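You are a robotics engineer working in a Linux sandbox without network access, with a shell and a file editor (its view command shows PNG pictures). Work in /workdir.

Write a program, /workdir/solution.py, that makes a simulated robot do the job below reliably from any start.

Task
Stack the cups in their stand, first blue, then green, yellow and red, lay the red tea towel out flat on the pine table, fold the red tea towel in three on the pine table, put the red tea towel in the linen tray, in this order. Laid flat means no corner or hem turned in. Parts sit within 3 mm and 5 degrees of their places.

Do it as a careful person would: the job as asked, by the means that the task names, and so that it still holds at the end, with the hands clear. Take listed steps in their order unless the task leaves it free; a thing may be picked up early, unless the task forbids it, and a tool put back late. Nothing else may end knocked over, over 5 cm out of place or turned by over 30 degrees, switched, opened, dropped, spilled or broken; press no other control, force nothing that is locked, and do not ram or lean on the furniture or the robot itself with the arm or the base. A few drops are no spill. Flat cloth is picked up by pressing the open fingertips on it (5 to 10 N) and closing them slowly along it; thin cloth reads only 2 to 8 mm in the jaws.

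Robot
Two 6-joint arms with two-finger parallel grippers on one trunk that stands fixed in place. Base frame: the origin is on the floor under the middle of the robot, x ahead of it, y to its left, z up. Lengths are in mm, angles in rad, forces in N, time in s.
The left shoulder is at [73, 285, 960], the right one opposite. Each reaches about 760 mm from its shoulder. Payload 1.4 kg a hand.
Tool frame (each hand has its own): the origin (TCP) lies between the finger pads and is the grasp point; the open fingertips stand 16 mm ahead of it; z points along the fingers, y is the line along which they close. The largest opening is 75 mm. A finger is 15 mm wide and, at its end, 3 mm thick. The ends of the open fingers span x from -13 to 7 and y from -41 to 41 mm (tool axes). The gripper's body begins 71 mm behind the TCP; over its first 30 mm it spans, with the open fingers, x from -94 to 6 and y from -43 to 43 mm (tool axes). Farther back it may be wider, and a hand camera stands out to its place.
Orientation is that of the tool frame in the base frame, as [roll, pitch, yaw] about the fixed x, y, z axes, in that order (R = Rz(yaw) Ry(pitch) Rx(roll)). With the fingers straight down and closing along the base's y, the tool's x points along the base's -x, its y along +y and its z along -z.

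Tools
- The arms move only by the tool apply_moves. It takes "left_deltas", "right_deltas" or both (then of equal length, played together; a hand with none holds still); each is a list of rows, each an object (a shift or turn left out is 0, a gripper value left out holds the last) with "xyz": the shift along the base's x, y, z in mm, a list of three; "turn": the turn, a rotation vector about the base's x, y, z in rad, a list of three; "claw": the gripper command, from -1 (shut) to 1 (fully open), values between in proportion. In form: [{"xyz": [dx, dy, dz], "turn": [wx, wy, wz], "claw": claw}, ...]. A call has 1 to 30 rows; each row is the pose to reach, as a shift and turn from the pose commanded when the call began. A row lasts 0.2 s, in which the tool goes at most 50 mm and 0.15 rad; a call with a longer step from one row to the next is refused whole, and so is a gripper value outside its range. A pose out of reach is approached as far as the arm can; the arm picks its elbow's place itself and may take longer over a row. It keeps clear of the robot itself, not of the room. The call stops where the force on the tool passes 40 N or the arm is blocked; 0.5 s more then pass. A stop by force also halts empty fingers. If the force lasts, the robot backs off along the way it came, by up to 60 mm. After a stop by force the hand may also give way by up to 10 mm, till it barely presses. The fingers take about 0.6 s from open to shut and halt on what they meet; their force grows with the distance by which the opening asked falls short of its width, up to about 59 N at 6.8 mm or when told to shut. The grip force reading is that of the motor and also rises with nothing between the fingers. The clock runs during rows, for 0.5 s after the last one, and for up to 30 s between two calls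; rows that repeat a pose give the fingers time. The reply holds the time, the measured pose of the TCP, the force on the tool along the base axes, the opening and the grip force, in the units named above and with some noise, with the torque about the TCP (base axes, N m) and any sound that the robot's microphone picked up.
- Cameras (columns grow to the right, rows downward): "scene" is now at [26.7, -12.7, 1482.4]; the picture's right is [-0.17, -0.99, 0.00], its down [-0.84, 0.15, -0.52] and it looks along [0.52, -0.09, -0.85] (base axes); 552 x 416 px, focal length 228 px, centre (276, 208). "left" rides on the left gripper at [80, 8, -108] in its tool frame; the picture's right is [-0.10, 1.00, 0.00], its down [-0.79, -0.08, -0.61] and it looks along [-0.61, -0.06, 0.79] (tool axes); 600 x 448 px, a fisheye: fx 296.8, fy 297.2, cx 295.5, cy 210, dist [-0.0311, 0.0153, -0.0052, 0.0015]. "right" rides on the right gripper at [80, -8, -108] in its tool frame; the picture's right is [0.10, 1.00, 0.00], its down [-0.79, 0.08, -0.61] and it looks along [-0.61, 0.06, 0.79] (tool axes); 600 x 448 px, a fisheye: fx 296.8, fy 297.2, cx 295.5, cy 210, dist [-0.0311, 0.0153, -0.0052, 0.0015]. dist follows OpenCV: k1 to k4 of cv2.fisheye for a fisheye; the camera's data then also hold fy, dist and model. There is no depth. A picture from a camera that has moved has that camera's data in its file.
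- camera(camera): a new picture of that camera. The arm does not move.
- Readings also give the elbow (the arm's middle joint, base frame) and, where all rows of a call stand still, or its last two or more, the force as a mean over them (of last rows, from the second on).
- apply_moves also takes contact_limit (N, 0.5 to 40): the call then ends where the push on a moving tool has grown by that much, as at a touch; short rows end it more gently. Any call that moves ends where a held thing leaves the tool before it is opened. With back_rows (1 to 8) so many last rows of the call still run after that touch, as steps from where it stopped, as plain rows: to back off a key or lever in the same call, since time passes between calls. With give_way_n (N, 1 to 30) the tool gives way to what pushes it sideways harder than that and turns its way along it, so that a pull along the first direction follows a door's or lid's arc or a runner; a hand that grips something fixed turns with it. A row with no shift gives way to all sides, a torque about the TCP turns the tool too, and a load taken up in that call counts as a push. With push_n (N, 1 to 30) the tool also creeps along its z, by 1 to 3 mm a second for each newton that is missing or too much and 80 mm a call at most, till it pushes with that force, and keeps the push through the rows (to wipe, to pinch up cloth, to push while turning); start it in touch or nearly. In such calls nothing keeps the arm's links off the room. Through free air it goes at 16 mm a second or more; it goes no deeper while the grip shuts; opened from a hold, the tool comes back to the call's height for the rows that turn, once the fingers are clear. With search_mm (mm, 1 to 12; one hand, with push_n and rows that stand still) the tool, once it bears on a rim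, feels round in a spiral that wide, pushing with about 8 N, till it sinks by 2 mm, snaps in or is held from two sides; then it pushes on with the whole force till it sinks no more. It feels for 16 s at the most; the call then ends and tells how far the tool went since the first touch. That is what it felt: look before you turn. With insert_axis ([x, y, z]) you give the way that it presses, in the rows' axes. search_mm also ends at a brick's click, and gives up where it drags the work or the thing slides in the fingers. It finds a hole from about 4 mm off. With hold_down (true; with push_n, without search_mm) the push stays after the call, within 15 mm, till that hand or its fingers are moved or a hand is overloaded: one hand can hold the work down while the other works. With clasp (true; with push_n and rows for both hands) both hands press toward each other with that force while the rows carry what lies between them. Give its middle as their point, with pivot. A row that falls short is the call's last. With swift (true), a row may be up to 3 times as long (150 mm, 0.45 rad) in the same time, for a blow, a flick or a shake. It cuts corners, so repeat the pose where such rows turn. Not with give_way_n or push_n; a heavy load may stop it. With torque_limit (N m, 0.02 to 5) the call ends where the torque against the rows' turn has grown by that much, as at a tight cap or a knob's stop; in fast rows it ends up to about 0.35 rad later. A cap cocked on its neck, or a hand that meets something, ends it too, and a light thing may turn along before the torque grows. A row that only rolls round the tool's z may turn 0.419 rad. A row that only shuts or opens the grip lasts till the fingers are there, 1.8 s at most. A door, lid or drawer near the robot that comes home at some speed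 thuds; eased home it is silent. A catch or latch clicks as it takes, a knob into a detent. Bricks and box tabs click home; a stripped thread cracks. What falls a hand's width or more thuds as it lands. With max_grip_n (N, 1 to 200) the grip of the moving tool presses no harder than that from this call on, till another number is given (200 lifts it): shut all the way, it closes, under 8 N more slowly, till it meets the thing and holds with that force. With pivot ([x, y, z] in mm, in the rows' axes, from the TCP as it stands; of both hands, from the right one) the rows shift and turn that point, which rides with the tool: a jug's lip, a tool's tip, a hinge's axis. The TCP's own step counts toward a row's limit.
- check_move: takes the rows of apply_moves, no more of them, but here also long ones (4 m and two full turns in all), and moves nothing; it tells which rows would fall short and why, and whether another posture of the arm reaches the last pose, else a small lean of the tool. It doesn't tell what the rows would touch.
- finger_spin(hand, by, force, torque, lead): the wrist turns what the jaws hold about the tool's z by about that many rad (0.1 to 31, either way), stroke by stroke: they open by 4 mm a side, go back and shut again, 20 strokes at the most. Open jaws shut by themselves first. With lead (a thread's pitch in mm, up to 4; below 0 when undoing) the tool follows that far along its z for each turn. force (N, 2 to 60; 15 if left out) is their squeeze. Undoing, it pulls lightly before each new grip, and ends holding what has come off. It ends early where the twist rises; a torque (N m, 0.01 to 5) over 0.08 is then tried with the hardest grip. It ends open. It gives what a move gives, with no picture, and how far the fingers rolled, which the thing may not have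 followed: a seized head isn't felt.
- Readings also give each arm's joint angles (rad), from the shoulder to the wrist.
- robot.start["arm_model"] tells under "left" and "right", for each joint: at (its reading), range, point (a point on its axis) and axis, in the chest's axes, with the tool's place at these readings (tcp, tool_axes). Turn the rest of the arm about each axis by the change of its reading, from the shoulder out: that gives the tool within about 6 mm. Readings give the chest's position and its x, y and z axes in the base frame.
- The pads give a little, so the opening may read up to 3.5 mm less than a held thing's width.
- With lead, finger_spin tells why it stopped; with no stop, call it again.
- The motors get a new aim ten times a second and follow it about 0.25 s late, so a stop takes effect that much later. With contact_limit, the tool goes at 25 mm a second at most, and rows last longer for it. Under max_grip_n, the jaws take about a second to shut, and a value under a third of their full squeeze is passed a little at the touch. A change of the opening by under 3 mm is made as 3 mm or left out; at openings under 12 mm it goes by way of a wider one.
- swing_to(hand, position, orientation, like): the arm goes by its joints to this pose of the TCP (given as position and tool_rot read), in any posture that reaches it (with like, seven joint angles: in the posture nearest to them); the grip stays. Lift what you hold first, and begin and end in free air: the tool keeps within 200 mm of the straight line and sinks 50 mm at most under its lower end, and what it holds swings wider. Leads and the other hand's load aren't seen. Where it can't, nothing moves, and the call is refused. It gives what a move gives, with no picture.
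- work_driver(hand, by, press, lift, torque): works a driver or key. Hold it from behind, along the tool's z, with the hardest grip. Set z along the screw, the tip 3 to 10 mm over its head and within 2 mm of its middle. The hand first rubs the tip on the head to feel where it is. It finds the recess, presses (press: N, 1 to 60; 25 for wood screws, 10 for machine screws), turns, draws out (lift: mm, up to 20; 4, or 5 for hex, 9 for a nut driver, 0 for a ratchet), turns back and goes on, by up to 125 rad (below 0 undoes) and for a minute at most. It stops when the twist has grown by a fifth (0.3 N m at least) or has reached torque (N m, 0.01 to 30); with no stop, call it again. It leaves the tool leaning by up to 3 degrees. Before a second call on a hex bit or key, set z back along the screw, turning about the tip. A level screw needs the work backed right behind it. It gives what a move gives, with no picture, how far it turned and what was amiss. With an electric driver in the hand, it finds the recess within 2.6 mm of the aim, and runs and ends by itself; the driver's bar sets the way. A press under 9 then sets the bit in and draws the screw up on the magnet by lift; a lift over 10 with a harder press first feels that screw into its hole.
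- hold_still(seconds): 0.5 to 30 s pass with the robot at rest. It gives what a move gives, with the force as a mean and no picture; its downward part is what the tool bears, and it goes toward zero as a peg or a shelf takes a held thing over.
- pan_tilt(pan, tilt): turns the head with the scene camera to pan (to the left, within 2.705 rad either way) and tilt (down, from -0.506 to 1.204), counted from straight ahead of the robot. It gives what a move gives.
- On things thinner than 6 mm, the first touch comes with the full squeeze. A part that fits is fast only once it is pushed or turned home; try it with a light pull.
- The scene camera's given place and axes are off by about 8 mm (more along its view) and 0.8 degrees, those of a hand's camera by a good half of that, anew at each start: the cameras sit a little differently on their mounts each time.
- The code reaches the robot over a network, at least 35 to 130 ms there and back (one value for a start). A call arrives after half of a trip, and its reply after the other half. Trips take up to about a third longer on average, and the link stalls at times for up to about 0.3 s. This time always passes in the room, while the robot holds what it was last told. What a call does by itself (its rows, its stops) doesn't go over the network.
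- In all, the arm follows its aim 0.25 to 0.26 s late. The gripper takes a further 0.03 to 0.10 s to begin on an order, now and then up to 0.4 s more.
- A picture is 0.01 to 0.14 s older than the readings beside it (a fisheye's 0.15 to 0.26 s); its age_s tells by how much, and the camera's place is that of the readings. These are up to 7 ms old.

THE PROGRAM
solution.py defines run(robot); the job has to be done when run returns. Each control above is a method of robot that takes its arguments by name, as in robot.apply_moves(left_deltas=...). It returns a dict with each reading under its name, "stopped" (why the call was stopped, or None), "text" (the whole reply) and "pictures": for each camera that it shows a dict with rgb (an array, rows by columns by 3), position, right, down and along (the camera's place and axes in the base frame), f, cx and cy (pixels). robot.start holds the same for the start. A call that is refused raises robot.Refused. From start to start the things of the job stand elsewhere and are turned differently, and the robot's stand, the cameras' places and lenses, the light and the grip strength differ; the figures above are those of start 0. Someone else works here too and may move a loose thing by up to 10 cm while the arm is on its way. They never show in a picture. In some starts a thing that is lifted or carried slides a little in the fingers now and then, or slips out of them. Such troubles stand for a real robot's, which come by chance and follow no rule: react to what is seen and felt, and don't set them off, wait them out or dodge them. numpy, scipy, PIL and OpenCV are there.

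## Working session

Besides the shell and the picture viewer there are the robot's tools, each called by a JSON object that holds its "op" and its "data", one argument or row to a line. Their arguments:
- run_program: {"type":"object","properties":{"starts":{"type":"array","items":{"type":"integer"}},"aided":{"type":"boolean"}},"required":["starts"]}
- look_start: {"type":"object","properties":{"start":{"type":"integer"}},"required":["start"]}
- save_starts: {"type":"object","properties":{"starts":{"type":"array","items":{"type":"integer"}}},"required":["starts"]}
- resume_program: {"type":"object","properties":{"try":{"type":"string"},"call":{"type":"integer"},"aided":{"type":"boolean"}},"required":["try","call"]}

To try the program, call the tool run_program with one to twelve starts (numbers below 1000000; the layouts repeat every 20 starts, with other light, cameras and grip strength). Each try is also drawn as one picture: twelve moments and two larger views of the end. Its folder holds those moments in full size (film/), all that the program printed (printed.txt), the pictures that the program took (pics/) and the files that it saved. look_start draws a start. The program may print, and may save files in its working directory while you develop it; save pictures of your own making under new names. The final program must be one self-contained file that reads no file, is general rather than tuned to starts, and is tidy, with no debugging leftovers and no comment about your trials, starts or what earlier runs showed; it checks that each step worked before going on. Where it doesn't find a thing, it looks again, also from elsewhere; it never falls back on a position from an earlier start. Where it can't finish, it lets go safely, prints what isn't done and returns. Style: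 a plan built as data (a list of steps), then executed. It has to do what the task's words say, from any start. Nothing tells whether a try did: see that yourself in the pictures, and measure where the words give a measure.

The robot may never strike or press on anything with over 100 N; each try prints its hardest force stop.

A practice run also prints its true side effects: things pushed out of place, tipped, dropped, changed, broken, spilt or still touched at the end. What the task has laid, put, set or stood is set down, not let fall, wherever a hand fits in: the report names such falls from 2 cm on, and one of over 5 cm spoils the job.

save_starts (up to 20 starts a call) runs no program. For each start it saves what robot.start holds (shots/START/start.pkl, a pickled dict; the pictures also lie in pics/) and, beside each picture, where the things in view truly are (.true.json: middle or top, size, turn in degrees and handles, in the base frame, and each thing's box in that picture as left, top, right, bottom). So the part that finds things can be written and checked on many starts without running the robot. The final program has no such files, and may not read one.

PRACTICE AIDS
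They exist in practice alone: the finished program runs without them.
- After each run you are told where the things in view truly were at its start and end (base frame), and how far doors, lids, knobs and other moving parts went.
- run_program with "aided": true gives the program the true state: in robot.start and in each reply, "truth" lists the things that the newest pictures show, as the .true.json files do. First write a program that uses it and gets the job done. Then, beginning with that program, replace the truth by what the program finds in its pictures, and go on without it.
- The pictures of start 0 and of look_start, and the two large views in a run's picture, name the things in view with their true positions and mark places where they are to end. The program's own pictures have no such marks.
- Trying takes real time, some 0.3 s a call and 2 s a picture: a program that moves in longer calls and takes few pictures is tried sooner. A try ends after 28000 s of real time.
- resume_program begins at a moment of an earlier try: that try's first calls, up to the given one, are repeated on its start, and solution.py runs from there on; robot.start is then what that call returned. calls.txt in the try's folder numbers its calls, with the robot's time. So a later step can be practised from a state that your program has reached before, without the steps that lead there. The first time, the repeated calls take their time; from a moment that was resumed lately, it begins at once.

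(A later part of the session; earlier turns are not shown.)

```bash
cd /workdir && sed -n 260,460p src/k_towel.py; cat src/l_plan.py
```

```text
        trace("peek", self.rig.look("scene"))
        return span

    def lay_toward(self, corners):
        """Hangs the towel by the corners, drags it toward the robot, so that its far end lies smooth,
        and drops the rest on it."""
        self.take(corners)
        span, last = self.hang(590.0), max(NEAREST_X, self.near + 25)
        self.hands.carry(*self.in_lane(span, (650, 470), (last, 190), (last + 60, 14)))
        self.hands.let_go(HANDS)

    def lay_away(self, corners):
        """Hangs the towel by its far corners and lays it out, drawing it up over the table's edge."""
        wanted = self.near + TOWEL_LENGTH + 12
        inset = np.clip(wanted - self.farthest(TOWEL_WIDTH - 2 * PINCH_OPENING), HEM_INSET, 45)
        for corner in corners.values():
            corner.inset = corner.inset - (inset - HEM_INSET) * heading(corner.yaw)
        self.take(corners)
        span = self.hang(self.near + 90)
        far = min(wanted - inset, self.farthest(span))
        trace("away", wanted, far, inset, span)
        self.hands.carry(*self.in_lane(span, (self.near - 25, 470), (self.near - 15, 400), (self.near + 200, 200),
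                                       (far - 70, 35), (far, 6)), step=18.0)
        self.hands.smooth_out({hand: heading(SIDE[hand] * np.pi / 2) for hand in HANDS},
                              min((TOWEL_WIDTH - span) / 2 + 12, 75.0), SMOOTH_FORCE)

    def farthest(self, span):
        """How far ahead both hands can bring their fingertips down with their elbows still bent."""
        for x in np.arange(770.0, 600.0, -5.0):
            spots = self.in_lane(span, (x, 0))[0]
            postures = [self.hands.posture(hand, spots) for hand in HANDS]
            if all(q is not None and q[2] > 0.72 for q in postures):
                return x
        return 600.0

    def mend_corner(self, towel, flaw):
        """Draws the towel in from a corner, which rolls out what is turned under there,
        and then draws that corner out to its place."""
        signs, gap = np.sign(towel.local(flaw.place)), flaw.gap + CORNER_ROUNDING
        hand, place = "left" if signs[1] > 0 else "right", towel.world(towel.half * signs)
        outward = unit(towel.world(signs) - towel.world([0, 0]))
        corner = Corner(flaw.border, outward, -18 * outward, towel.yaw)
        self.hands.hover(self.spots_for({hand: corner}))
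        self.sharpen(hand, corner, 20.0)
        trace("MEND", hand, signs, gap, np.degrees(corner.angle))
        if corner.angle > deg(112):
            self.hands.wipe(hand, Spot(place - (2 * gap + 14) * outward, towel.yaw), -(2 * gap + 6) * outward, SMOOTH_FORCE)
            corner.tip = place - 2 * gap * outward
            self.hands.hover(self.spots_for({hand: corner}))
            self.sharpen(hand, corner, 45.0)
        self.hands.wipe(hand, Spot(corner.tip + corner.inset, towel.yaw), place + 5 * outward - corner.tip, SMOOTH_FORCE)

    def lies_flat(self, outline, slack=0.0):
        return (outline.size > 0.925 - slack / 400 and outline.flaw(TOWEL_HALF).gap < FLAW + slack
                and self.room.table.outside(outline.border).max() < 6 + slack)

    def lies_folded(self, outline, slack=0.0):
        return 0.28 < outline.size < 0.39 + slack / 400 and outline.shortfall(PACKET_HALF) < 17 + slack

    def lies_in_tray(self, outline, slack=0.0):
        trace("TRAY", self.room.tray.outside(outline.border).max(), outline.size, 2 * outline.packet().half, outline.shortfall(PACKET_HALF), truth_text())
        return (self.room.tray.outside(outline.border).max() < slack and outline.shortfall(PACKET_HALF) < 25 + slack
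                and 2 * outline.packet().half[1] > TOWEL_WIDTH - 8 - slack)

    def spread(self):
        """Lays the towel by one end and then by the other, for the free end straightens as it hangs."""
        facing, lays, mends = None, 0, 0
        for tries in range(MOST_TRIES):
            outline = self.survey()
            if self.lies_flat(outline, min(tries // 8, 4) + 2 * (mends == MENDS)):
                return
            if self.rig.clock > PATIENCE:
                break
            towel, flaw = outline.fitted(TOWEL_HALF), outline.flaw(TOWEL_HALF)
            mendable = outline.size > 0.88 and flaw.gap < 40 and length(towel.half - np.abs(towel.local(flaw.place))) < 50
            facing = np.pi if facing is None and outline.size > 0.85 else facing
            hopeful = facing is not None and lays < 6 and outline.size > (0.76 if facing == np.pi else 0.3)
            corners = hopeful and self.end_corners(outline, facing)
            try:
                if mendable and mends < MENDS:
                    trace("DO", "mend")
                    mends += 1
                    self.mend_corner(towel, flaw)
                elif corners:
                    trace("DO", "away" if facing == 0 else "toward")
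                    lays, mends = lays + 1, 0
                    self.lay_away(corners) if facing == 0 else self.lay_toward(corners)
                    facing = np.pi if facing == 0 else 0
                else:
                    trace("DO", "crown")
                    facing, lays = CROWN_YAW - deg(56), 0
                    self.lay_crown(outline)
                self.hands.park()
            except Slip as slip:
                trace("SLIP", slip)
                print("Trying again:", slip)
                facing, lays, mends = None if self.hands.holders else facing, lays + 1, MENDS
                self.put_down()
        raise Failure("the towel does not lie flat")

    def fold(self):
        """Pinches a crease across the towel a third of the way along, draws the towel back within
        easy reach, and lays the crease on the far hem, which leaves three layers."""
        hands, outline = self.hands, self.survey()
        if not self.lies_flat(outline, 8.0):
            raise Slip("the towel does not lie flat")
        towel = outline.rectangle()
        ahead, left = heading(towel.yaw), heading(towel.yaw + np.pi / 2)

        def corner(hand, x, end, along):
            side = SIDE[hand]
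            return Corner(towel.world([x, side * towel.half[1]]), unit(end * ahead + side * left),
                          along * ahead - CREASE_INSET * side * left, towel.yaw + np.pi / 2, inward=-side * left)

        self.take({hand: corner(hand, -towel.half[0], -1, towel.half[0] * 2 / 3) for hand in HANDS})
        span, aside = hands.span(), np.mean([towel.local(spot.point)[1] for spot in hands.spots.values()])
        far = max(self.near + 190, 470.0) - towel.centre[0]

        def stage(hem, yaw, back, height):
            return abreast(at_height(hem - back * heading(yaw) + aside * left, TOUCH_Z + height), span, yaw, turn=np.pi / 2)

        hands.carry({hand: Spot(spot.point - 30 * ahead, spot.yaw).at(150) for hand, spot in hands.spots.items()},
                    stage(towel.world([far, 0]), towel.yaw, 190, 160), step=16.0)
        trace("peek", self.rig.look("scene"))
        ends = {hand: corner(hand, far, 1, 0.0) for hand in HANDS}
        for path in CREASE_PATH:
            for hand in HANDS:
                self.sharpen(hand, ends[hand], 55.0)
            trace("far", truth_text())
            hem, yaw = (ends["left"].tip + ends["right"].tip) / 2, bearing(ends["left"].tip - ends["right"].tip) - np.pi / 2
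            hands.carry(*[stage(hem, yaw, back, height) for back, height in path], step=14.0)
        trace("laid", *[err(self.rig, hand) for hand in HANDS])
        trace("peek", self.rig.look("left"))
        hands.let_go(HANDS, 26.0)
        hands.park()
        if not self.lies_folded(self.survey()):
            raise Slip("the towel is not folded in three")

    def carry_packet(self, packet):
        """Pinches a rib across one end of the folded towel, and lays the towel lengthwise into the tray."""
        hands = self.hands
        ahead, left, inset = heading(packet.yaw), heading(packet.yaw + np.pi / 2), RIB_OPENING / 2 + 6
        rib = Corner(packet.world(packet.half), unit(ahead + left), (RIB_AHEAD - packet.half[0]) * ahead - inset * left,
                     packet.yaw, inward=-left)
        self.take({"left": rib}, RIB_OPENING, PINCH_FORCE + 5)
        hang = TOWEL_WIDTH - (rib.tip - hands.spots["left"].point) @ left - RIB_OPENING / 2
        hands.carry({"left": Spot(packet.world([0, 30], TOUCH_Z + 160), packet.yaw)},
                    {"left": Spot(packet.world([0, -20], TOUCH_Z + hang + 60), packet.yaw)}, step=18.0)
        self.worker.follow_stock(self.rig.look("scene"))
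        tray = self.room.tray
        last = TOWEL_HALF[1] - hang + 12

        def over(x, height):
            point = tray.world([x, 6.0], TOUCH_Z + height)
            return {"left": Spot(point, tray.yaw + np.pi / 2, np.clip((point[0] + 0.7 * height - 480) / 260, 0, 1.3))}

        hands.carry(over(0, hang + 60), over(last + hang + 34, hang + 55))
        trace("peek", self.rig.look("scene"))
        hands.carry(over(last + hang + 14, hang + 10), over(last + 56, 72), over(last + 88, 16), over(last + 2, 16), step=16.0)
        hands.smooth_out({"left": -1.3 * heading(tray.yaw)}, RIB_OPENING, SMOOTH_FORCE)
        hands.park()

    def draw_straight(self, outline):
        """Draws the towel in the tray toward the near wall by its end, which also pulls out
        what is left of the rib."""
        tray = self.room.tray
        border = tray.local(outline.border)
        hem = border[border[:, 0] < border[:, 0].min() + 70]
        side = np.clip((hem[:, 1].min() + hem[:, 1].max()) / 2, -15, 15)
        end = hem[np.abs(hem[:, 1] - side) < 45, 0].max(initial=24 - TRAY_HALF[0])
        trace("draw", end, side)
        spot = Spot(tray.world([end + 24, side], TRAY_FLOOR + 6), tray.yaw, play=deg(13))
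        self.hands.hover({"left": spot})
        self.hands.wipe("left", spot, rot_z(tray.yaw) @ [10 - TRAY_HALF[0] - end, -side / 2, 0], DRAW_FORCE, RIB_OPENING)
        self.hands.park()

    def put_away(self):
        for _ in range(3):
            outline = self.survey()
            if self.room.tray.outside(outline.points.mean(0)) < 0 or not self.lies_folded(outline, 4.0):
                break
            try:
                self.carry_packet(outline.packet())
            except Slip as slip:
                trace("SLIP", slip)
                print("Trying again:", slip)
                self.put_down()
        for slack in (0.0, 3.0, 6.0):
            view = self.rig.look("scene")
            self.worker.follow_stock(view)
            outline = self.outline(view, replace(self.room.tray, half=TRAY_HALF + 60, top=TRAY_FLOOR + 10))
            if outline and self.lies_in_tray(outline, slack):
                return
            if not outline or outline.shortfall(PACKET_HALF) > 60 or slack == 6:
                break
            self.draw_straight(outline)
        raise Slip("the towel does not lie folded in the tray")


# ---------------------------------------------------------------- the plan

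class Step(NamedTuple):
    """A part of the job. Its action checks its own result. After a mishap, clear sets down what is
    held and takes the hands away; redo names the step from which the work can be taken up again."""
    name: str
    action: Callable
    clear: Callable = None
    redo: str = None


def make_plan(worker):
    launderer = Launderer(worker)
    stacker = Stacker(worker, launderer.shift_aside)
    spread = "lay the towel out flat"
    return [Step("find the things on the table", worker.calibrate),
            *[Step("stack the %s cup" % colour, partial(stacker.stack, colour), stacker.clear) for colour in CUP_CHROMA],
            Step(spread, launderer.spread, launderer.put_down),
            Step("fold the towel in three", launderer.fold, launderer.put_down, spread),
            Step("put the towel in the tray", launderer.put_away, launderer.put_down, spread)]


def attempt(name, action):
    """Does an action; returns what went wrong, or None."""
    try:
        action()
    except Exception as trouble:
        print("Could not %s: %s" % (name, trouble))
        trace("TROUBLE", name, trouble, "" if isinstance(trouble, Failure) else _tb.format_exc())
        return trouble
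    trace("DONE", name)
    return None


def execute(plan, setbacks=4):
    """Does the steps in their order; returns the names of those that are left undone."""
    names, index = [step.name for step in plan], 0
    while index < len(plan):
        step = plan[index]
        trouble = attempt(step.name, step.action)
        if trouble is None:
            index += 1
            continue
        stuck = step.clear and attempt("clear the hands", step.clear)
        if stuck or not (isinstance(trouble, Slip) and step.redo and setbacks):
            break
        index, setbacks = names.index(step.redo), setbacks - 1
    return names[index:]


def run(robot):
    undone = execute(make_plan(Worker(robot)))
    print("Not done: " + "; ".join(undone) if undone else "The job is done.")
```

```bash
cd /workdir && cat dev/flat.py; for s in 182 184 185 186 193 197 199 188 190; do echo "== $s"; grep -E "SURVEY|MEND|sharpen|wipe|SLIP|DO " runs/048_start$s/trace.txt | awk '/SURVEY 0.9|SURVEY 1/{p=1} /DO (crown|toward|away)/{if(p)print substr($0,1,60); p=0} p{print substr($0,1,260)}' | head -40; done | head -230
```

```text
# flat.py RUN_startN:call,call ... : plan views of scene pictures
import sys; sys.path.insert(0,'/workdir/dev')
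from load import *
ims=[];lab=[]
for a in sys.argv[1:]:
    run,calls=a.split(':'); calls=[int(c) for c in calls.split(',')]
    log,V,cal,table=cal_views(run,set(calls))
    for i,v in V.items():
        if v.fisheye: continue
        o=Outline(v,Slab(table.centre,table.yaw,table.half+30,CLOTH_Z)); c=o.rectangle().centre
        ys=np.arange(c[1]+190,c[1]-190,-1.); xs=np.arange(c[0]+260,c[0]-260,-1.)
        g=np.dstack([*np.meshgrid(xs,ys,indexing='ij'),np.full((len(xs),len(ys)),742.)]); px=v.project(g).astype(np.float32)
        im=cv2.remap(v.rgb[...,::-1],px[...,0],px[...,1],cv2.INTER_CUBIC).copy()
        t=[t for t in v.truth or [] if 'towel' in t['name']]; s=''
        if t:
            for k,c in enumerate(t[0]['own_corners']):
                p=(int((ys[0]-c[1])),int((xs[0]-c[0]))); cv2.circle(im,p,3,(255,255,0),1); cv2.putText(im,str(k),(p[0]+3,p[1]-3),0,0.4,(255,255,0),1)
            s=' %.2f'%t[0]['lies_open']
        ims.append(im); lab.append('%s %d%s sz %.3f sh %.0f'%(run[-3:],i,s,o.size,o.shortfall(TOWEL_HALF)))
mont(ims,4,'/workdir/view/m.png',1,lab)
== 182
293 576s SURVEY 0.91 [437.9 306. ] 30.56 99.67 lane 64.0 TRUE 0.94 top 764 [[285,-102,742],[712,-75,741],[720,201,745],[309,182,764]] sides [428 276 412 286]
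293 576s DO mend
295 583s sharpen right [703.2 -70.7 742. ] [15.1 -1.1  0. ]
295 583s MEND right [ 1. -1.] 35.56 159.03
298 588s wipe pos [653.6 -40.5 761.8] err [-0.   1.4 -0.1] rot [ 0.2 -0.1  0.1] F [2.7 0.2 5. ] open 14.3
299 590s wiped [-55.1  53.9  -0. ] pos [606.1   8.2 763. ] err [ 7.6 -3.9  1.1] rot [-0.4 -1.5 -1.1] F [3.8 0.3 3.5] open 14.3
302 597s sharpen right [674.  -49.3 742. ] [ 6.6 30.   0. ]
305 602s wipe pos [658.6  -7.5 762.1] err [1.8 1.6 0.6] rot [ 0.1 -0.2  0.1] F [1.5 1.3 5.1] open 14.6
306 605s wiped [ 47.8 -83.2   0. ] pos [702.6 -85.2 760.5] err [-2.   7.2 -1. ] rot [0.5 0.5 1. ] F [-5.3 -0.4  5. ] open 14.6
309 613s SURVEY 0.94 [451. 298.] 18.64 100.06 lane 64.0 TRUE 0.98 top 764 [[285,-102,742],[716,-110,746],[737,183,743],[310,182,764]] sides [431 294 428 286]
309 613s DO mend
311 618s sharpen left [305.1 173.6 742. ] [ 4.  12.3  0. ]
311 618s MEND left [-1.  1.] 23.64 142.65
314 622s wipe pos [332.7 144.7 763.9] err [0.8 0.2 1.9] rot [-0.1  0.3  0.2] F [-1.7  0.   8.4] open 13.7
315 624s wiped [ 37.  -38.3  -0. ] pos [357.3 114.5 763.8] err [-11.6   8.3   1.8] rot [ 2.1  2.9 -0.2] F [-2.8  3.3  6.4] open 13.7
318 628s sharpen left [320.2 154.6 742. ] [ 2.9 13.9  0. ]
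321 632s wipe pos [335.2 154.8 764. ] err [-2.4 -0.7  1.9] rot [-0.2  0.3 -0.1] F [-0.2  1.4  8.1] open 13.7
322 634s wiped [-39.2  23.7   0. ] pos [311.7 173.3 765.1] err [13.4 -5.9  3.1] rot [-1.5 -2.8  0.1] F [ 2.5 -2.   4.6] open 13.7
325 639s SURVEY 0.95 [450.6 298. ] 19.51 99.5 lane 64.0 TRUE 0.98 top 763 [[283,-106,742],[717,-105,745],[730,188,743],[303,179,763]] sides [434 293 428 286]
325 639s DO mend
327 644s sharpen left [297.3 166.3 742. ] [ 4.4 15.8  0. ]
327 644s MEND left [-1.  1.] 24.51 149.67
330 648s wipe pos [326.  139.6 764. ] err [-0.   0.1  2. ] rot [ 0.  -0.2  0.1] F [ 1.8 -0.7  8. ] open 14.3
331 650s wiped [ 39.1 -38.8  -0. ] pos [354.2 107.6 763.9] err [-10.9   6.9   1.9] rot [ 1.1  2.2 -0.3] F [-3.4  2.8  5.8] open 14.3
334 654s sharpen left [314.1 149.4 742. ] [ 4.8 11.4  0. ]
337 658s wipe pos [333.7 147.6 764.2] err [ 0.1 -0.5  2.2] rot [ 0.  -0.  -0.2] F [-0.3  0.8  6.6] open 14.0
338 660s wiped [-43.1  26.7   0. ] pos [312.3 162.7 765.2] err [ 21.8 -12.    3.2] rot [-2.  -4.7  0.3] F [ 3.8 -2.1  5.6] open 14.0
341 666s SURVEY 0.94 [451.3 297.2] 20.63 100.64 lane 64.0 TRUE 0.99 top 763 [[282,-109,742],[718,-101,745],[725,191,743],[297,173,763]] sides [436 292 429 283]
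341 666s DO mend
343 670s sharpen left [295.2 167.3 742. ] [2.4 8.8 0. ]
343 670s MEND left [-1.  1.] 25.63 149.67
346 674s wipe pos [325.7 132.1 764.3] err [ 2.4 -1.7  2.3] rot [-0.3 -0.6 -0. ] F [0.  0.9 5.9] open 13.7
347 677s wiped [ 41.4 -39.6  -0. ] pos [354.3  98.4 763.8] err [-10.3   4.2   1.8] rot [ 0.7  1.9 -0.2] F [-3.1  3.   5.5] open 13.7
350 681s sharpen left [311.1 143.5 742. ] [3.9 6.4 0. ]
353 685s wipe pos [330.3 137.3 764. ] err [ 0.3 -0.1  2. ] rot [ 0.  -0.1 -0.1] F [ 0.  -0.2  7.6] open 14.0
354 687s wiped [-44.5  32.5   0. ] pos [301.3 160.9 765.6] err [15.8 -9.1  3.6] rot [-2.1 -3.   0.3] F [ 2.8 -3.2  3.5] open 14.0
357 693s SURVEY 0.95 [452.4 297.9] 19.17 101.59 lane 64.0 TRUE 0.98 top 762 [[281,-116,742],[718,-95,746],[715,197,743],[287,170,762]] sides [438 292 429 287]
357 693s DO toward
394 790s SURVEY 0.9 [443.8 298.3] 18.46 98.91 lane 64.0 TRUE 0.94 top 759 [[294,-74,743],[729,-71,744],[737,211,751],[328,212,759]] sides [435 282 409 288]
394 790s DO mend
== 184
541 1123s SURVEY 0.93 [446.9 300. ] 26.08 97.92 lane 0.0 TRUE 0.96 top 757 [[289,-144,741],[710,-145,748],[733,128,748],[316,116,755]] sides [421 274 417 262]
541 1123s DO mend
543 1130s sharpen right [ 716.1 -139.2  742. ] [41.3 10.2  0. ]
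543 1130s MEND right [ 1. -1.] 31.08 90.0
546 1134s wipe pos [ 693.1 -127.   762.3] err [ 0.3 -0.4  0.8] rot [0.3 0.  0. ] F [-3.   1.1  5.3] open 14.6
547 1136s wiped [ 20.4 -29.5   0. ] pos [ 712.8 -147.8  762.6] err [-0.3  8.4  1.1] rot [ 1.1 -0.1  1.4] F [-6.7  0.1  4.7] open 14.3
550 1144s SURVEY 0.95 [456.9 298.9] 16.81 101.18 lane 0.0 TRUE 0.98 top 757 [[305,-156,741],[727,-162,752],[753,119,751],[324,105,755]] sides [422 282 429 262]
550 1144s DO mend
552 1149s sharpen left [331.6 117.9 742. ] [-11.1  -6.4   0. ]
552 1149s MEND left [-1.  1.] 21.81 152.01
555 1153s wipe pos [353.5  94.4 764.7] err [-4.3  2.1  2.7] rot [0.3 0.8 0. ] F [-2.1  1.3  7.8] open 14.3
556 1155s wiped [ 33.9 -36.2  -0. ] pos [378.2  65.3 764.9] err [-13.6   9.2   2.8] rot [ 1.9  2.6 -0.5] F [-5.5  4.5  8.9] open 13.9
559 1159s sharpen left [346.3 102.7 742. ] [ -6.5 -12.1   0. ]
562 1163s wipe pos [353.9  77.4 764.9] err [-0.2  0.   2.9] rot [ 0.  -0.1 -0.2] F [-1.4  1.9  6.5] open 13.6
563 1165s wiped [-26.7  47.6   0. ] pos [333.7 121.4 765.6] err [ 6.4 -3.5  3.6] rot [-1.1 -1.5  0.1] F [ 2.2 -1.7  2.7] open 13.6
566 1171s SURVEY 0.95 [456.5 298.7] 17.45 101.01 lane 0.0 TRUE 0.98 top 754 [[292,-138,741],[717,-159,751],[751,119,753],[323,126,754]] sides [426 280 428 266]
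566 1171s DO mend
568 1177s sharpen right [ 701.6 -151.2  742. ] [43.7 -6.   0. ]
568 1177s MEND right [ 1. -1.] 22.45 90.0
571 1182s wipe pos [ 680.5 -137.3  763.1] err [0.5 1.7 0.8] rot [ 0.3 -0.2  0.8] F [-1.8  0.8  5.9] open 13.6
572 1184s wiped [ 37.8 -22.6   0. ] pos [ 715.5 -156.8  763.1] err [-2.2  4.7  0.8] rot [0.5 0.  0.8] F [-7.  -0.4  5.6] open 13.6
575 1193s SURVEY 0.95 [456.8 298.9] 15.75 101.07 lane 0.0 TRUE 0.98 top 754 [[334,-172,741],[759,-170,748],[778,110,750],[351,92,754]] sides [425 281 427 265]
575 1193s DO mend
577 1198s sharpen left [356.6 102.7 742. ] [-7.7 -3.1  0. ]
577 1198s MEND left [-1.  1.] 20.75 152.01
580 1202s wipe pos [378.6  81.  764.3] err [-3.7  2.8  2.3] rot [0.4 0.4 0. ] F [-0.5  1.3  8.2] open 13.9
581 1204s wiped [ 33.  -34.2  -0. ] pos [402.5  53.5 764.7] err [-12.8   9.5   2.7] rot [ 1.5  2.3 -0.6] F [-4.   3.6  7.2] open 13.9
584 1208s sharpen left [370.6  88.3 742. ] [-8.6 -8.4  0. ]
587 1213s wipe pos [374.7  68.8 765.2] err [-1.9  1.9  3.2] rot [ 0.3  0.1 -0.1] F [-1.7  1.1  8.1] open 14.3
588 1215s wiped [-23.7  41.9   0. ] pos [359.1 103.2 766.3] err [ 6.3 -5.5  4.3] rot [-1.6 -1.9  0.3] F [ 1.9 -2.   3. ] open 14.3
591 1221s SURVEY 0.96 [456.8 298.6] 16.54 101.07 lane 0.0 TRUE 0.98 top 753 [[326,-159,741],[752,-170,748],[779,109,750],[351,104,752]] sides [426 280 428 264]
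591 1221s DO toward
629 1305s SURVEY 0.91 [444.2 298.9] 20.45 93.92 lane 0.0 TRUE 0.94 top 757 [[294,-173,741],[728,-142,747],[710,92,741],[313,91,757]] sides [435 235 397 265]
629 1305s DO mend
631 1311s sharpen right [ 707.4 -141.7  742. ] [43.4 -1.2  0. ]
631 1311s MEND right [ 1. -1.] 25.45 90.0
634 1316s wipe pos [ 684.2 -130.4  762.5] err [0.4 0.3 0.6] rot [ 0.2 -0.1  0. ] F [0.2 0.1 4.8] open 13.9
635 1318s wiped [ 31.5 -23.    0. ] pos [ 711.2 -148.7  762.3] err [-4.1  5.   0.4] rot [0.4 0.5 0.7] F [-7.3 -0.6  5.7] open 13.9
638 1326s SURVEY 0.95 [452.8 298.9] 25.97 96.22 lane 0.0 TRUE 0.98 top 757 [[315,-185,741],[756,-152,750],[730,91,741],[317,79,757]] sides [442 245 413 264]
638 1326s DO mend
== 185
534 1227s SURVEY 0.92 [444. 296.] 20.62 95.28 lane 12.0 TRUE 0.96 top 757 [[265,166,744],[671,138,741],[689,-130,741],[265,-127,741]] sides [407 269 424 293]
534 1227s DO mend
536 1232s sharpen left [683.1 140.  742. ] [ 9.1 -5.6  0. ]
536 1232s MEND left [1. 1.] 25.62 173.06
539 1237s wipe pos [643.8 114.7 755.6] err [-3.   1.4 -7.5] rot [0.4 0.8 0. ] F [-1.3  0.9  4.1] open 13.9
540 1239s wiped [-40.7 -40.2  -0. ] pos [605.6  78.6 757.3] err [-0.6  5.6 -5.7] rot [1.3 0.1 0.5] F [2.  1.4 4.5] open 13.7
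543 1243s sharpen left [664.6 123.  742. ] [-5.8 -8.8  0. ]
546 1248s wipe pos [635.2 103.3 756.9] err [-3.8  1.  -6.3] rot [0.2 1.  0.2] F [-0.7  0.3  3.9] open 14.3
547 1251s wiped [45.8 48.4  0. ] pos [686.6 142.  773.2] err [ 1.8 -8.6 10. ] rot [-0.9 -0.8 -0.7] F [-8.3 -0.5  6.8] open 14.3
550 1260s SURVEY 0.94 [443.4 298.5] 18.71 92.69 lane 12.0 TRUE 0.98 top 751 [[264,166,744],[666,159,741],[705,-113,741],[266,-127,741]] sides [402 275 439 293]
550 1260s DO mend
552 1265s sharpen left [680.  156.9 742. ] [-3.2  8.2  0. ]
552 1265s MEND left [1. 1.] 23.71 166.04
555 1269s wipe pos [645.8 127.5 756.6] err [-3.2  1.6 -6.6] rot [0.4 1.2 0.1] F [ 4.4 -1.2  5.4] open 13.7
556 1271s wiped [-37.  -38.6  -0. ] pos [610.3  94.8 757.7] err [-1.7  7.5 -5.5] rot [1.6 0.4 0.4] F [ 5.4 -0.7  4.2] open 13.4
559 1276s sharpen left [665.7 135.5 742. ] [-28.8   8.    0. ]
562 1280s wipe pos [616.4 132.3 756.9] err [-2.6  1.4 -6.5] rot [0.5 0.6 0. ] F [-0.4  1.2  4.9] open 13.9
564 1284s wiped [65.  29.9  0. ] pos [676.1 138.7 793.5] err [ -6.8   0.8 -17.1] rot [ 0.5  1.7 -0. ] F [ 2.1 -0.8 -1.1] open 13.9
567 1292s SURVEY 0.91 [443.8 297.4] 40.71 94.32 lane 12.0 TRUE 0.95 top 761 [[264,166,744],[647,151,741],[705,-111,741],[266,-127,741]] sides [383 268 439 293]
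567 1292s DO toward
606 1383s SURVEY 0.92 [438.3 297.2] 17.75 94.22 lane 12.0 TRUE 0.95 top 754 [[260,176,744],[665,138,741],[686,-129,749],[261,-116,741]] sides [407 268 425 292]
606 1383s DO mend
608 1388s sharpen left [679.8 139.1 742. ] [ 4.  -0.5  0. ]
608 1388s MEND left [1. 1.] 22.75 147.33
611 1393s wipe pos [643.3 115.8 756.7] err [-2.1  0.1 -6.5] rot [0.  0.9 0.2] F [ 0.8 -0.3  3.3] open 13.7
612 1395s wiped [-37.8 -34.9  -0. ] pos [608.   87.9 757.2] err [ 0.4  7.2 -6. ] rot [ 1.2 -0.3  0.9] F [ 4.9 -1.1  3.6] open 13.4
615 1399s sharpen left [662.7 124.2 742. ] [-4.4 -7.7  0. ]
618 1403s wipe pos [636.5 104.8 756.7] err [-1.6 -0.5 -6.5] rot [ 0.2  0.7 -0.4] F [-0.5  0.9  3.2] open 13.7
619 1406s wiped [41.5 41.9  0. ] pos [672.8 141.8 756.7] err [-6.8 -5.4 -6.6] rot [-0.4  1.4 -0.5] F [-8.1  1.1  3.5] open 13.7
622 1414s SURVEY 0.94 [447.8 296.8] 15.61 95.8 lane 12.0 TRUE 0.98 top 753 [[257,174,745],[669,165,741],[708,-104,744],[269,-117,741]] sides [412 272 439 291]
622 1414s DO mend
624 1420s sharpen left [682.2 166.6 742. ] [-0.3  3.1  0. ]
624 1420s MEND left [1. 1.] 20.61 170.72
627 1424s wipe pos [647.5 141.9 755.3] err [-4.5  0.7 -7.9] rot [-0.   1.   0.5] F [0.8 0.  6. ] open 14.1
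628 1426s wiped [-32.6 -34.1  -0. ] pos [615.6 112.1 757.8] err [-3.7  5.  -5.4] rot [1.3 1.  0.7] F [ 4.4 -0.7  2.7] open 13.9
631 1430s sharpen left [668.7 150.9 742. ] [-12.3  -6.7   0. ]
634 1434s wipe pos [631.9 132.3 757.1] err [-5.8  0.8 -6.3] rot [0.  1.4 0.3] F [ 3.2 -1.7  4. ] open 13.7
635 1437s wiped [44.3 40.2  0. ] pos [693.4 159.4 790.8] err [ 11.5 -12.3  27.5] rot [-2.1 -4.  -0.3] F [-9.5 -0.2  7.8] open 13.7
638 1446s SURVEY 0.95 [447.5 298.9] 15.64 97.62 lane 12.0 TRUE 0.98 top 751 [[255,174,744],[673,181,741],[714,-90,744],[279,-115,741]] sides [418 274 436 290]
638 1446s DO mend
== 186
436 970s SURVEY 0.94 [449.9 296. ] 22.0 97.51 lane 24.0 TRUE 0.97 top 756 [[297,-128,750],[704,-95,741],[740,155,746],[308,147,756]] sides [408 253 432 275]
436 970s DO mend
438 976s sharpen right [ 713.4 -113.3  742. ] [11.3  1.9  0. ]
438 976s MEND right [ 1. -1.] 27.0 191.77
441 981s wipe pos [671.6 -86.6 757.7] err [-2.9 -0.2 -4.6] rot [-0.1  0.9  0.3] F [-2.2 -1.4  4.8] open 14.2
442 984s wiped [-42.3  42.6  -0. ] pos [634.4 -49.  758.5] err [ 2.2 -5.2 -3.8] rot [-1.  -0.1 -0.6] F [4.7 0.6 2.7] open 14.2
445 990s sharpen right [694.1 -94.4 742. ] [17.9 18.8  0. ]
448 995s wipe pos [688.3 -64.7 757.5] err [-0.1  0.4 -4.1] rot [-0.1  0.3  0.1] F [3.3 1.3 2.4] open 13.9
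449 998s wiped [ 23.7 -60.7   0. ] pos [ 708.7 -118.2  756.5] err [-3.3  7.5 -5. ] rot [0.8 0.5 0.9] F [-6.3 -1.1  4.8] open 13.9
452 1006s SURVEY 0.93 [451.6 296.3] 22.7 95.7 lane 24.0 TRUE 0.97 top 754 [[288,-120,752],[693,-128,744],[755,115,745],[321,152,754]] sides [405 251 436 274]
452 1006s DO mend
454 1012s sharpen right [ 697.7 -150.3  742. ] [11.2  3.5  0. ]
454 1012s MEND right [ 1. -1.] 27.7 170.72
457 1017s wipe pos [ 659.5 -115.9  757.2] err [-5.5 -0.5 -5.4] rot [-0.4  1.3  0.3] F [-4.7 -2.3  5.8] open 13.9
458 1020s wiped [-38.4  47.9  -0. ] pos [626.7 -75.3 758.6] err [ 0.  -7.9 -4. ] rot [-1.   0.1 -1.3] F [4.1 0.6 2.5] open 13.9
461 1026s sharpen right [ 682.9 -126.3  742. ] [0.7 6.1 0. ]
464 1031s wipe pos [ 661.4 -106.3  758.4] err [-1.8 -0.1 -4.2] rot [-0.2  0.8  0.3] F [-0.7 -0.4  4.4] open 14.2
465 1034s wiped [ 37.  -53.2   0. ] pos [ 696.  -153.8  758.4] err [-4.2  5.6 -4.2] rot [0.8 1.2 1. ] F [-5.  -0.2  4. ] open 14.2
468 1042s SURVEY 0.95 [452.  295.9] 17.25 99.93 lane 24.0 TRUE 0.98 top 756 [[282,-118,750],[696,-160,741],[767,89,745],[337,150,756]] sides [416 259 434 274]
468 1042s DO mend
470 1049s sharpen right [ 701.5 -179.1  742. ] [26.4  4.7  0. ]
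470 1049s MEND right [ 1. -1.] 22.25 90.0
473 1054s wipe pos [ 680.6 -165.3  757. ] err [-1.3 -1.5 -5.5] rot [-0.5  0.2 -0.1] F [0.9 0.3 6.1] open 14.2
474 1055s wiped [ 15.5 -22.4   0. ] pos [ 695.2 -180.8  757.8] err [-2.2  5.4 -4.7] rot [0.2 0.8 0.8] F [-4.   0.8  5.3] open 14.2
477 1064s SURVEY 0.95 [450.3 296.3] 16.88 95.57 lane 24.0 TRUE 0.98 top 757 [[293,-129,749],[709,-180,741],[781,72,737],[354,139,757]] sides [419 262 433 275]
477 1064s DO mend
479 1068s sharpen left [356.7 133.7 742. ] [1.3 2.1 0. ]
479 1068s MEND left [-1.  1.] 21.88 135.64
482 1073s wipe pos [377.2 106.2 761. ] err [-2.8  1.8 -0.9] rot [ 0.3  0.5 -0.1] F [-3.1  1.6  5.2] open 13.9
483 1075s wiped [ 28.1 -41.1  -0. ] pos [399.4  71.2 761.6] err [-8.7  7.9 -0.4] rot [ 1.8  1.7 -0.5] F [-3.8  3.2  4.7] open 13.9
486 1079s sharpen left [370.1 116.3 742. ] [1.3 1.9 0. ]
489 1083s wipe pos [383.3 104.  761.8] err [-0.3  1.  -0.2] rot [ 0.3 -0.   0.1] F [ 1.8 -0.8  5.5] open 13.9
490 1085s wiped [-28.8  38.4   0. ] pos [362.  136.4 762.3] err [ 7.2 -5.   0.3] rot [-1.1 -1.3  0.2] F [ 2.6 -2.1  2.7] open 14.2
493 1091s SURVEY 0.95 [450.9 297.5] 15.0 95.78 lane 24.0 TRUE 0.99 top 751 [[284,-116,751],[705,-176,741],[777,73,741],[346,152,742]] sides [425 259 438 275]
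493 1091s DO toward
532 1178s SURVEY 0.94 [446.6 296.7] 26.15 97.94 lane 24.0 TRUE 0.97 top 754 [[303,-141,751],[709,-85,741],[731,172,742],[294,148,743]] sides [410 258 438 289]
532 1178s DO mend
534 1184s sharpen right [ 716.3 -100.   742. ] [34.2 13.6  0. ]
534 1184s MEND right [ 1. -1.] 31.15 90.0
537 1190s wipe pos [689.7 -89.3 757.2] err [-2.2  0.4 -4.3] rot [0.  0.6 0.4] F [-0.3  0.1  4.8] open 13.9
== 193
258 556s SURVEY 0.93 [440.3 300.4] 15.99 89.68 lane 56.0 TRUE 0.96 top 760 [[346,-54,759],[772,-75,743],[781,208,741],[364,208,760]] sides [427 283 417 263]
258 556s DO mend
260 562s sharpen left [749.5 195.8 742. ] [42.3  3.5  0. ]
260 562s MEND left [1. 1.] 20.99 90.0
260 562s SLIP the left hand has no room to wipe
264 571s SURVEY 0.93 [440.3 300.6] 17.12 89.5 lane 56.0 TRUE 0.96 top 760 [[346,-54,759],[772,-75,743],[781,208,741],[364,208,760]] sides [427 283 417 263]
264 571s DO toward
303 659s SURVEY 0.93 [439.8 300. ] 17.67 93.45 lane 56.0 TRUE 0.96 top 755 [[339,-74,749],[775,-74,741],[775,210,741],[359,192,753]] sides [436 284 417 267]
303 659s DO mend
305 665s sharpen left [740.2 196.9 742. ] [43.   1.6  0. ]
305 665s MEND left [1. 1.] 22.67 90.0
305 665s SLIP the left hand has no room to wipe
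309 674s SURVEY 0.93 [439.7 300.2] 18.11 93.52 lane 56.0 TRUE 0.96 top 755 [[339,-74,749],[775,-74,741],[775,210,741],[359,192,753]] sides [436 284 417 267]
309 674s DO crown
420 939s SURVEY 0.92 [443.3 300.7] 25.65 92.49 lane 56.0 TRUE 0.95 top 759 [[343,-48,750],[767,-79,747],[793,203,741],[374,223,752]] sides [425 283 420 273]
420 939s DO mend
422 945s sharpen left [732.8 191.2 742. ] [44.6 -2.   0. ]
422 945s MEND left [1. 1.] 30.65 90.0
422 945s SLIP the left hand has no room to wipe
426 954s SURVEY 0.92 [443.3 300.7] 25.36 92.48 lane 56.0 TRUE 0.95 top 759 [[343,-48,750],[767,-79,747],[793,203,741],[374,223,752]] sides [425 283 420 273]
426 954s DO toward
== 197
336 749s SURVEY 0.92 [443.  297.1] 23.18 96.7 lane -36.0 TRUE 0.95 top 769 [[294,-165,741],[737,-189,741],[747,98,747],[336,103,769]] sides [444 287 412 273]
336 749s DO mend
338 754s sharpen left [328.8  94.7 742. ] [14.5 13.9  0. ]
338 754s MEND left [-1.  1.] 28.18 90.0
341 759s wipe pos [342.  81. 763.] err [-0.7 -0.2  1. ] rot [-0.1  0.1 -0.1] F [-0.4  0.5  7.2] open 13.9
342 760s wiped [-18.1  27.7   0. ] pos [333.1 101.6 763.7] err [ 8.4 -7.3  1.6] rot [-1.4 -1.9  0.6] F [ 1.3 -3.1  4.1] open 13.9
345 769s SURVEY 0.95 [448. 299.] 18.14 97.87 lane -36.0 TRUE 0.97 top 769 [[282,-147,741],[725,-189,741],[749,98,744],[326,122,769]] sides [445 288 424 274]
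345 769s DO mend
347 774s sharpen left [327.2 123.7 742. ] [-5.2 -6.9  0. ]
347 774s MEND left [-1.  1.] 23.14 191.77
350 780s wipe pos [350.1  92.6 762.5] err [-1.5 -1.   0.4] rot [ 0.1  0.4 -0.2] F [-2.3  0.1  6.4] open 13.4
351 782s wiped [ 33.4 -40.2  -0. ] pos [378.4  60.9 763.3] err [-6.5  7.6  1.3] rot [ 1.6  2.  -0.3] F [-3.3  3.6  4.5] open 13.4
354 786s sharpen left [340.7 104.6 742. ] [ -1.7 -16.4   0. ]
354 786s SLIP the left hand has no room to wipe
358 794s SURVEY 0.9 [449.9 294.3] 48.55 95.89 lane -36.0 TRUE 0.93 top 769 [[282,-146,741],[725,-189,741],[749,98,744],[351,98,769]] sides [445 288 399 255]
358 794s DO toward
608 1381s SURVEY 0.95 [450.6 296.3] 7.8 100.33 lane -32.0 TRUE 0.98 top 748 [[723,110,742],[283,74,741],[300,-217,744],[728,-165,748]] sides [441 292 431 275]
609 1381s SURVEY 0.95 [450.9 296. ] 7.59 99.69 lane -32.0 TRUE 0.98 top 748 [[723,110,742],[283,74,741],[300,-217,744],[728,-165,748]] sides [441 292 431 275]
612 1391s sharpen left [275.4  75.9 742. ] [ 2.9 -0.1  0. ]
613 1391s sharpen right [ 297.3 -219.3  742. ] [-2.6  6.   0. ]
621 1408s sharpen left [459.2  89.5 742. ] [7.4 9.4 0. ]
622 1408s sharpen right [ 481.  -205.7  742. ] [-10.3  21.7   0. ]
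624 1410s sharpen left [466.6  98.9 742. ] [12.6  5.6  0. ]
625 1410s sharpen right [ 470.7 -184.   742. ] [-14.3  12.8   0. ]
627 1413s sharpen left [479.2 104.5 742. ] [7.1 1.2 0. ]
628 1413s sharpen right [ 456.4 -171.2  742. ] [-2.2  6.8  0. ]
635 1426s SURVEY 0.34 [163.7 308.8] 304.0 20.09 lane -32.0 TRUE 0.36 top 782 [[519,104,742],[366,132,741],[312,-150,757],[445,-160,748]] sides [156 288 134 274]
636 1426s SURVEY 0.34 [163.4 308.7] 304.0 19.95 lane -32.0 TRUE 0.36 top 782 [[519,104,742],[366,132,741],[312,-150,757],[445,-160,748]] sides [156 288 134 274]
636 1426s DO crown
== 199
310 644s SURVEY 0.94 [446.7 300.1] 26.26 97.02 lane 116.0 TRUE 0.96 top 760 [[343,-52,742],[743,-26,742],[771,254,741],[336,241,750]] sides [401 281 435 293]
310 644s DO mend
310 644s SLIP the right hand has no room to pinch
311 644s SURVEY 0.94 [446.7 300.1] 26.42 97.06 lane 116.0 TRUE 0.96 top 760 [[343,-52,742],[743,-26,742],[771,254,741],[336,241,750]] sides [401 281 435 293]
311 644s DO toward
349 735s SURVEY 0.93 [445.3 297.2] 14.69 93.99 lane 116.0 TRUE 0.96 top 758 [[344,-47,741],[769,-21,741],[756,259,741],[326,242,744]] sides [426 280 430 290]
349 735s DO mend
351 743s sharpen right [759.5 -13.  742. ] [43.7  3.8  0. ]
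351 743s MEND right [ 1. -1.] 19.69 90.0
351 743s SLIP the right hand has no room to wipe
355 753s SURVEY 0.93 [444.8 297.1] 14.8 94.29 lane 116.0 TRUE 0.96 top 758 [[344,-47,741],[769,-21,741],[756,259,741],[326,242,744]] sides [426 280 430 290]
355 753s DO crown
591 1299s SURVEY 0.95 [447.8 299.2] 10.07 102.28 lane 116.0 TRUE 0.97 top 754 [[767,251,754],[332,266,741],[319,-19,741],[760,-31,744]] sides [435 285 441 282]
```

```bash
cd /workdir && python3 dev/flat.py 048_start182:293,357 048_start184:541,591 048_start185:534,606 048_start186:436,493 048_start193:258 048_start197:336 048_start199:310,349
```

```text
(no output)
```

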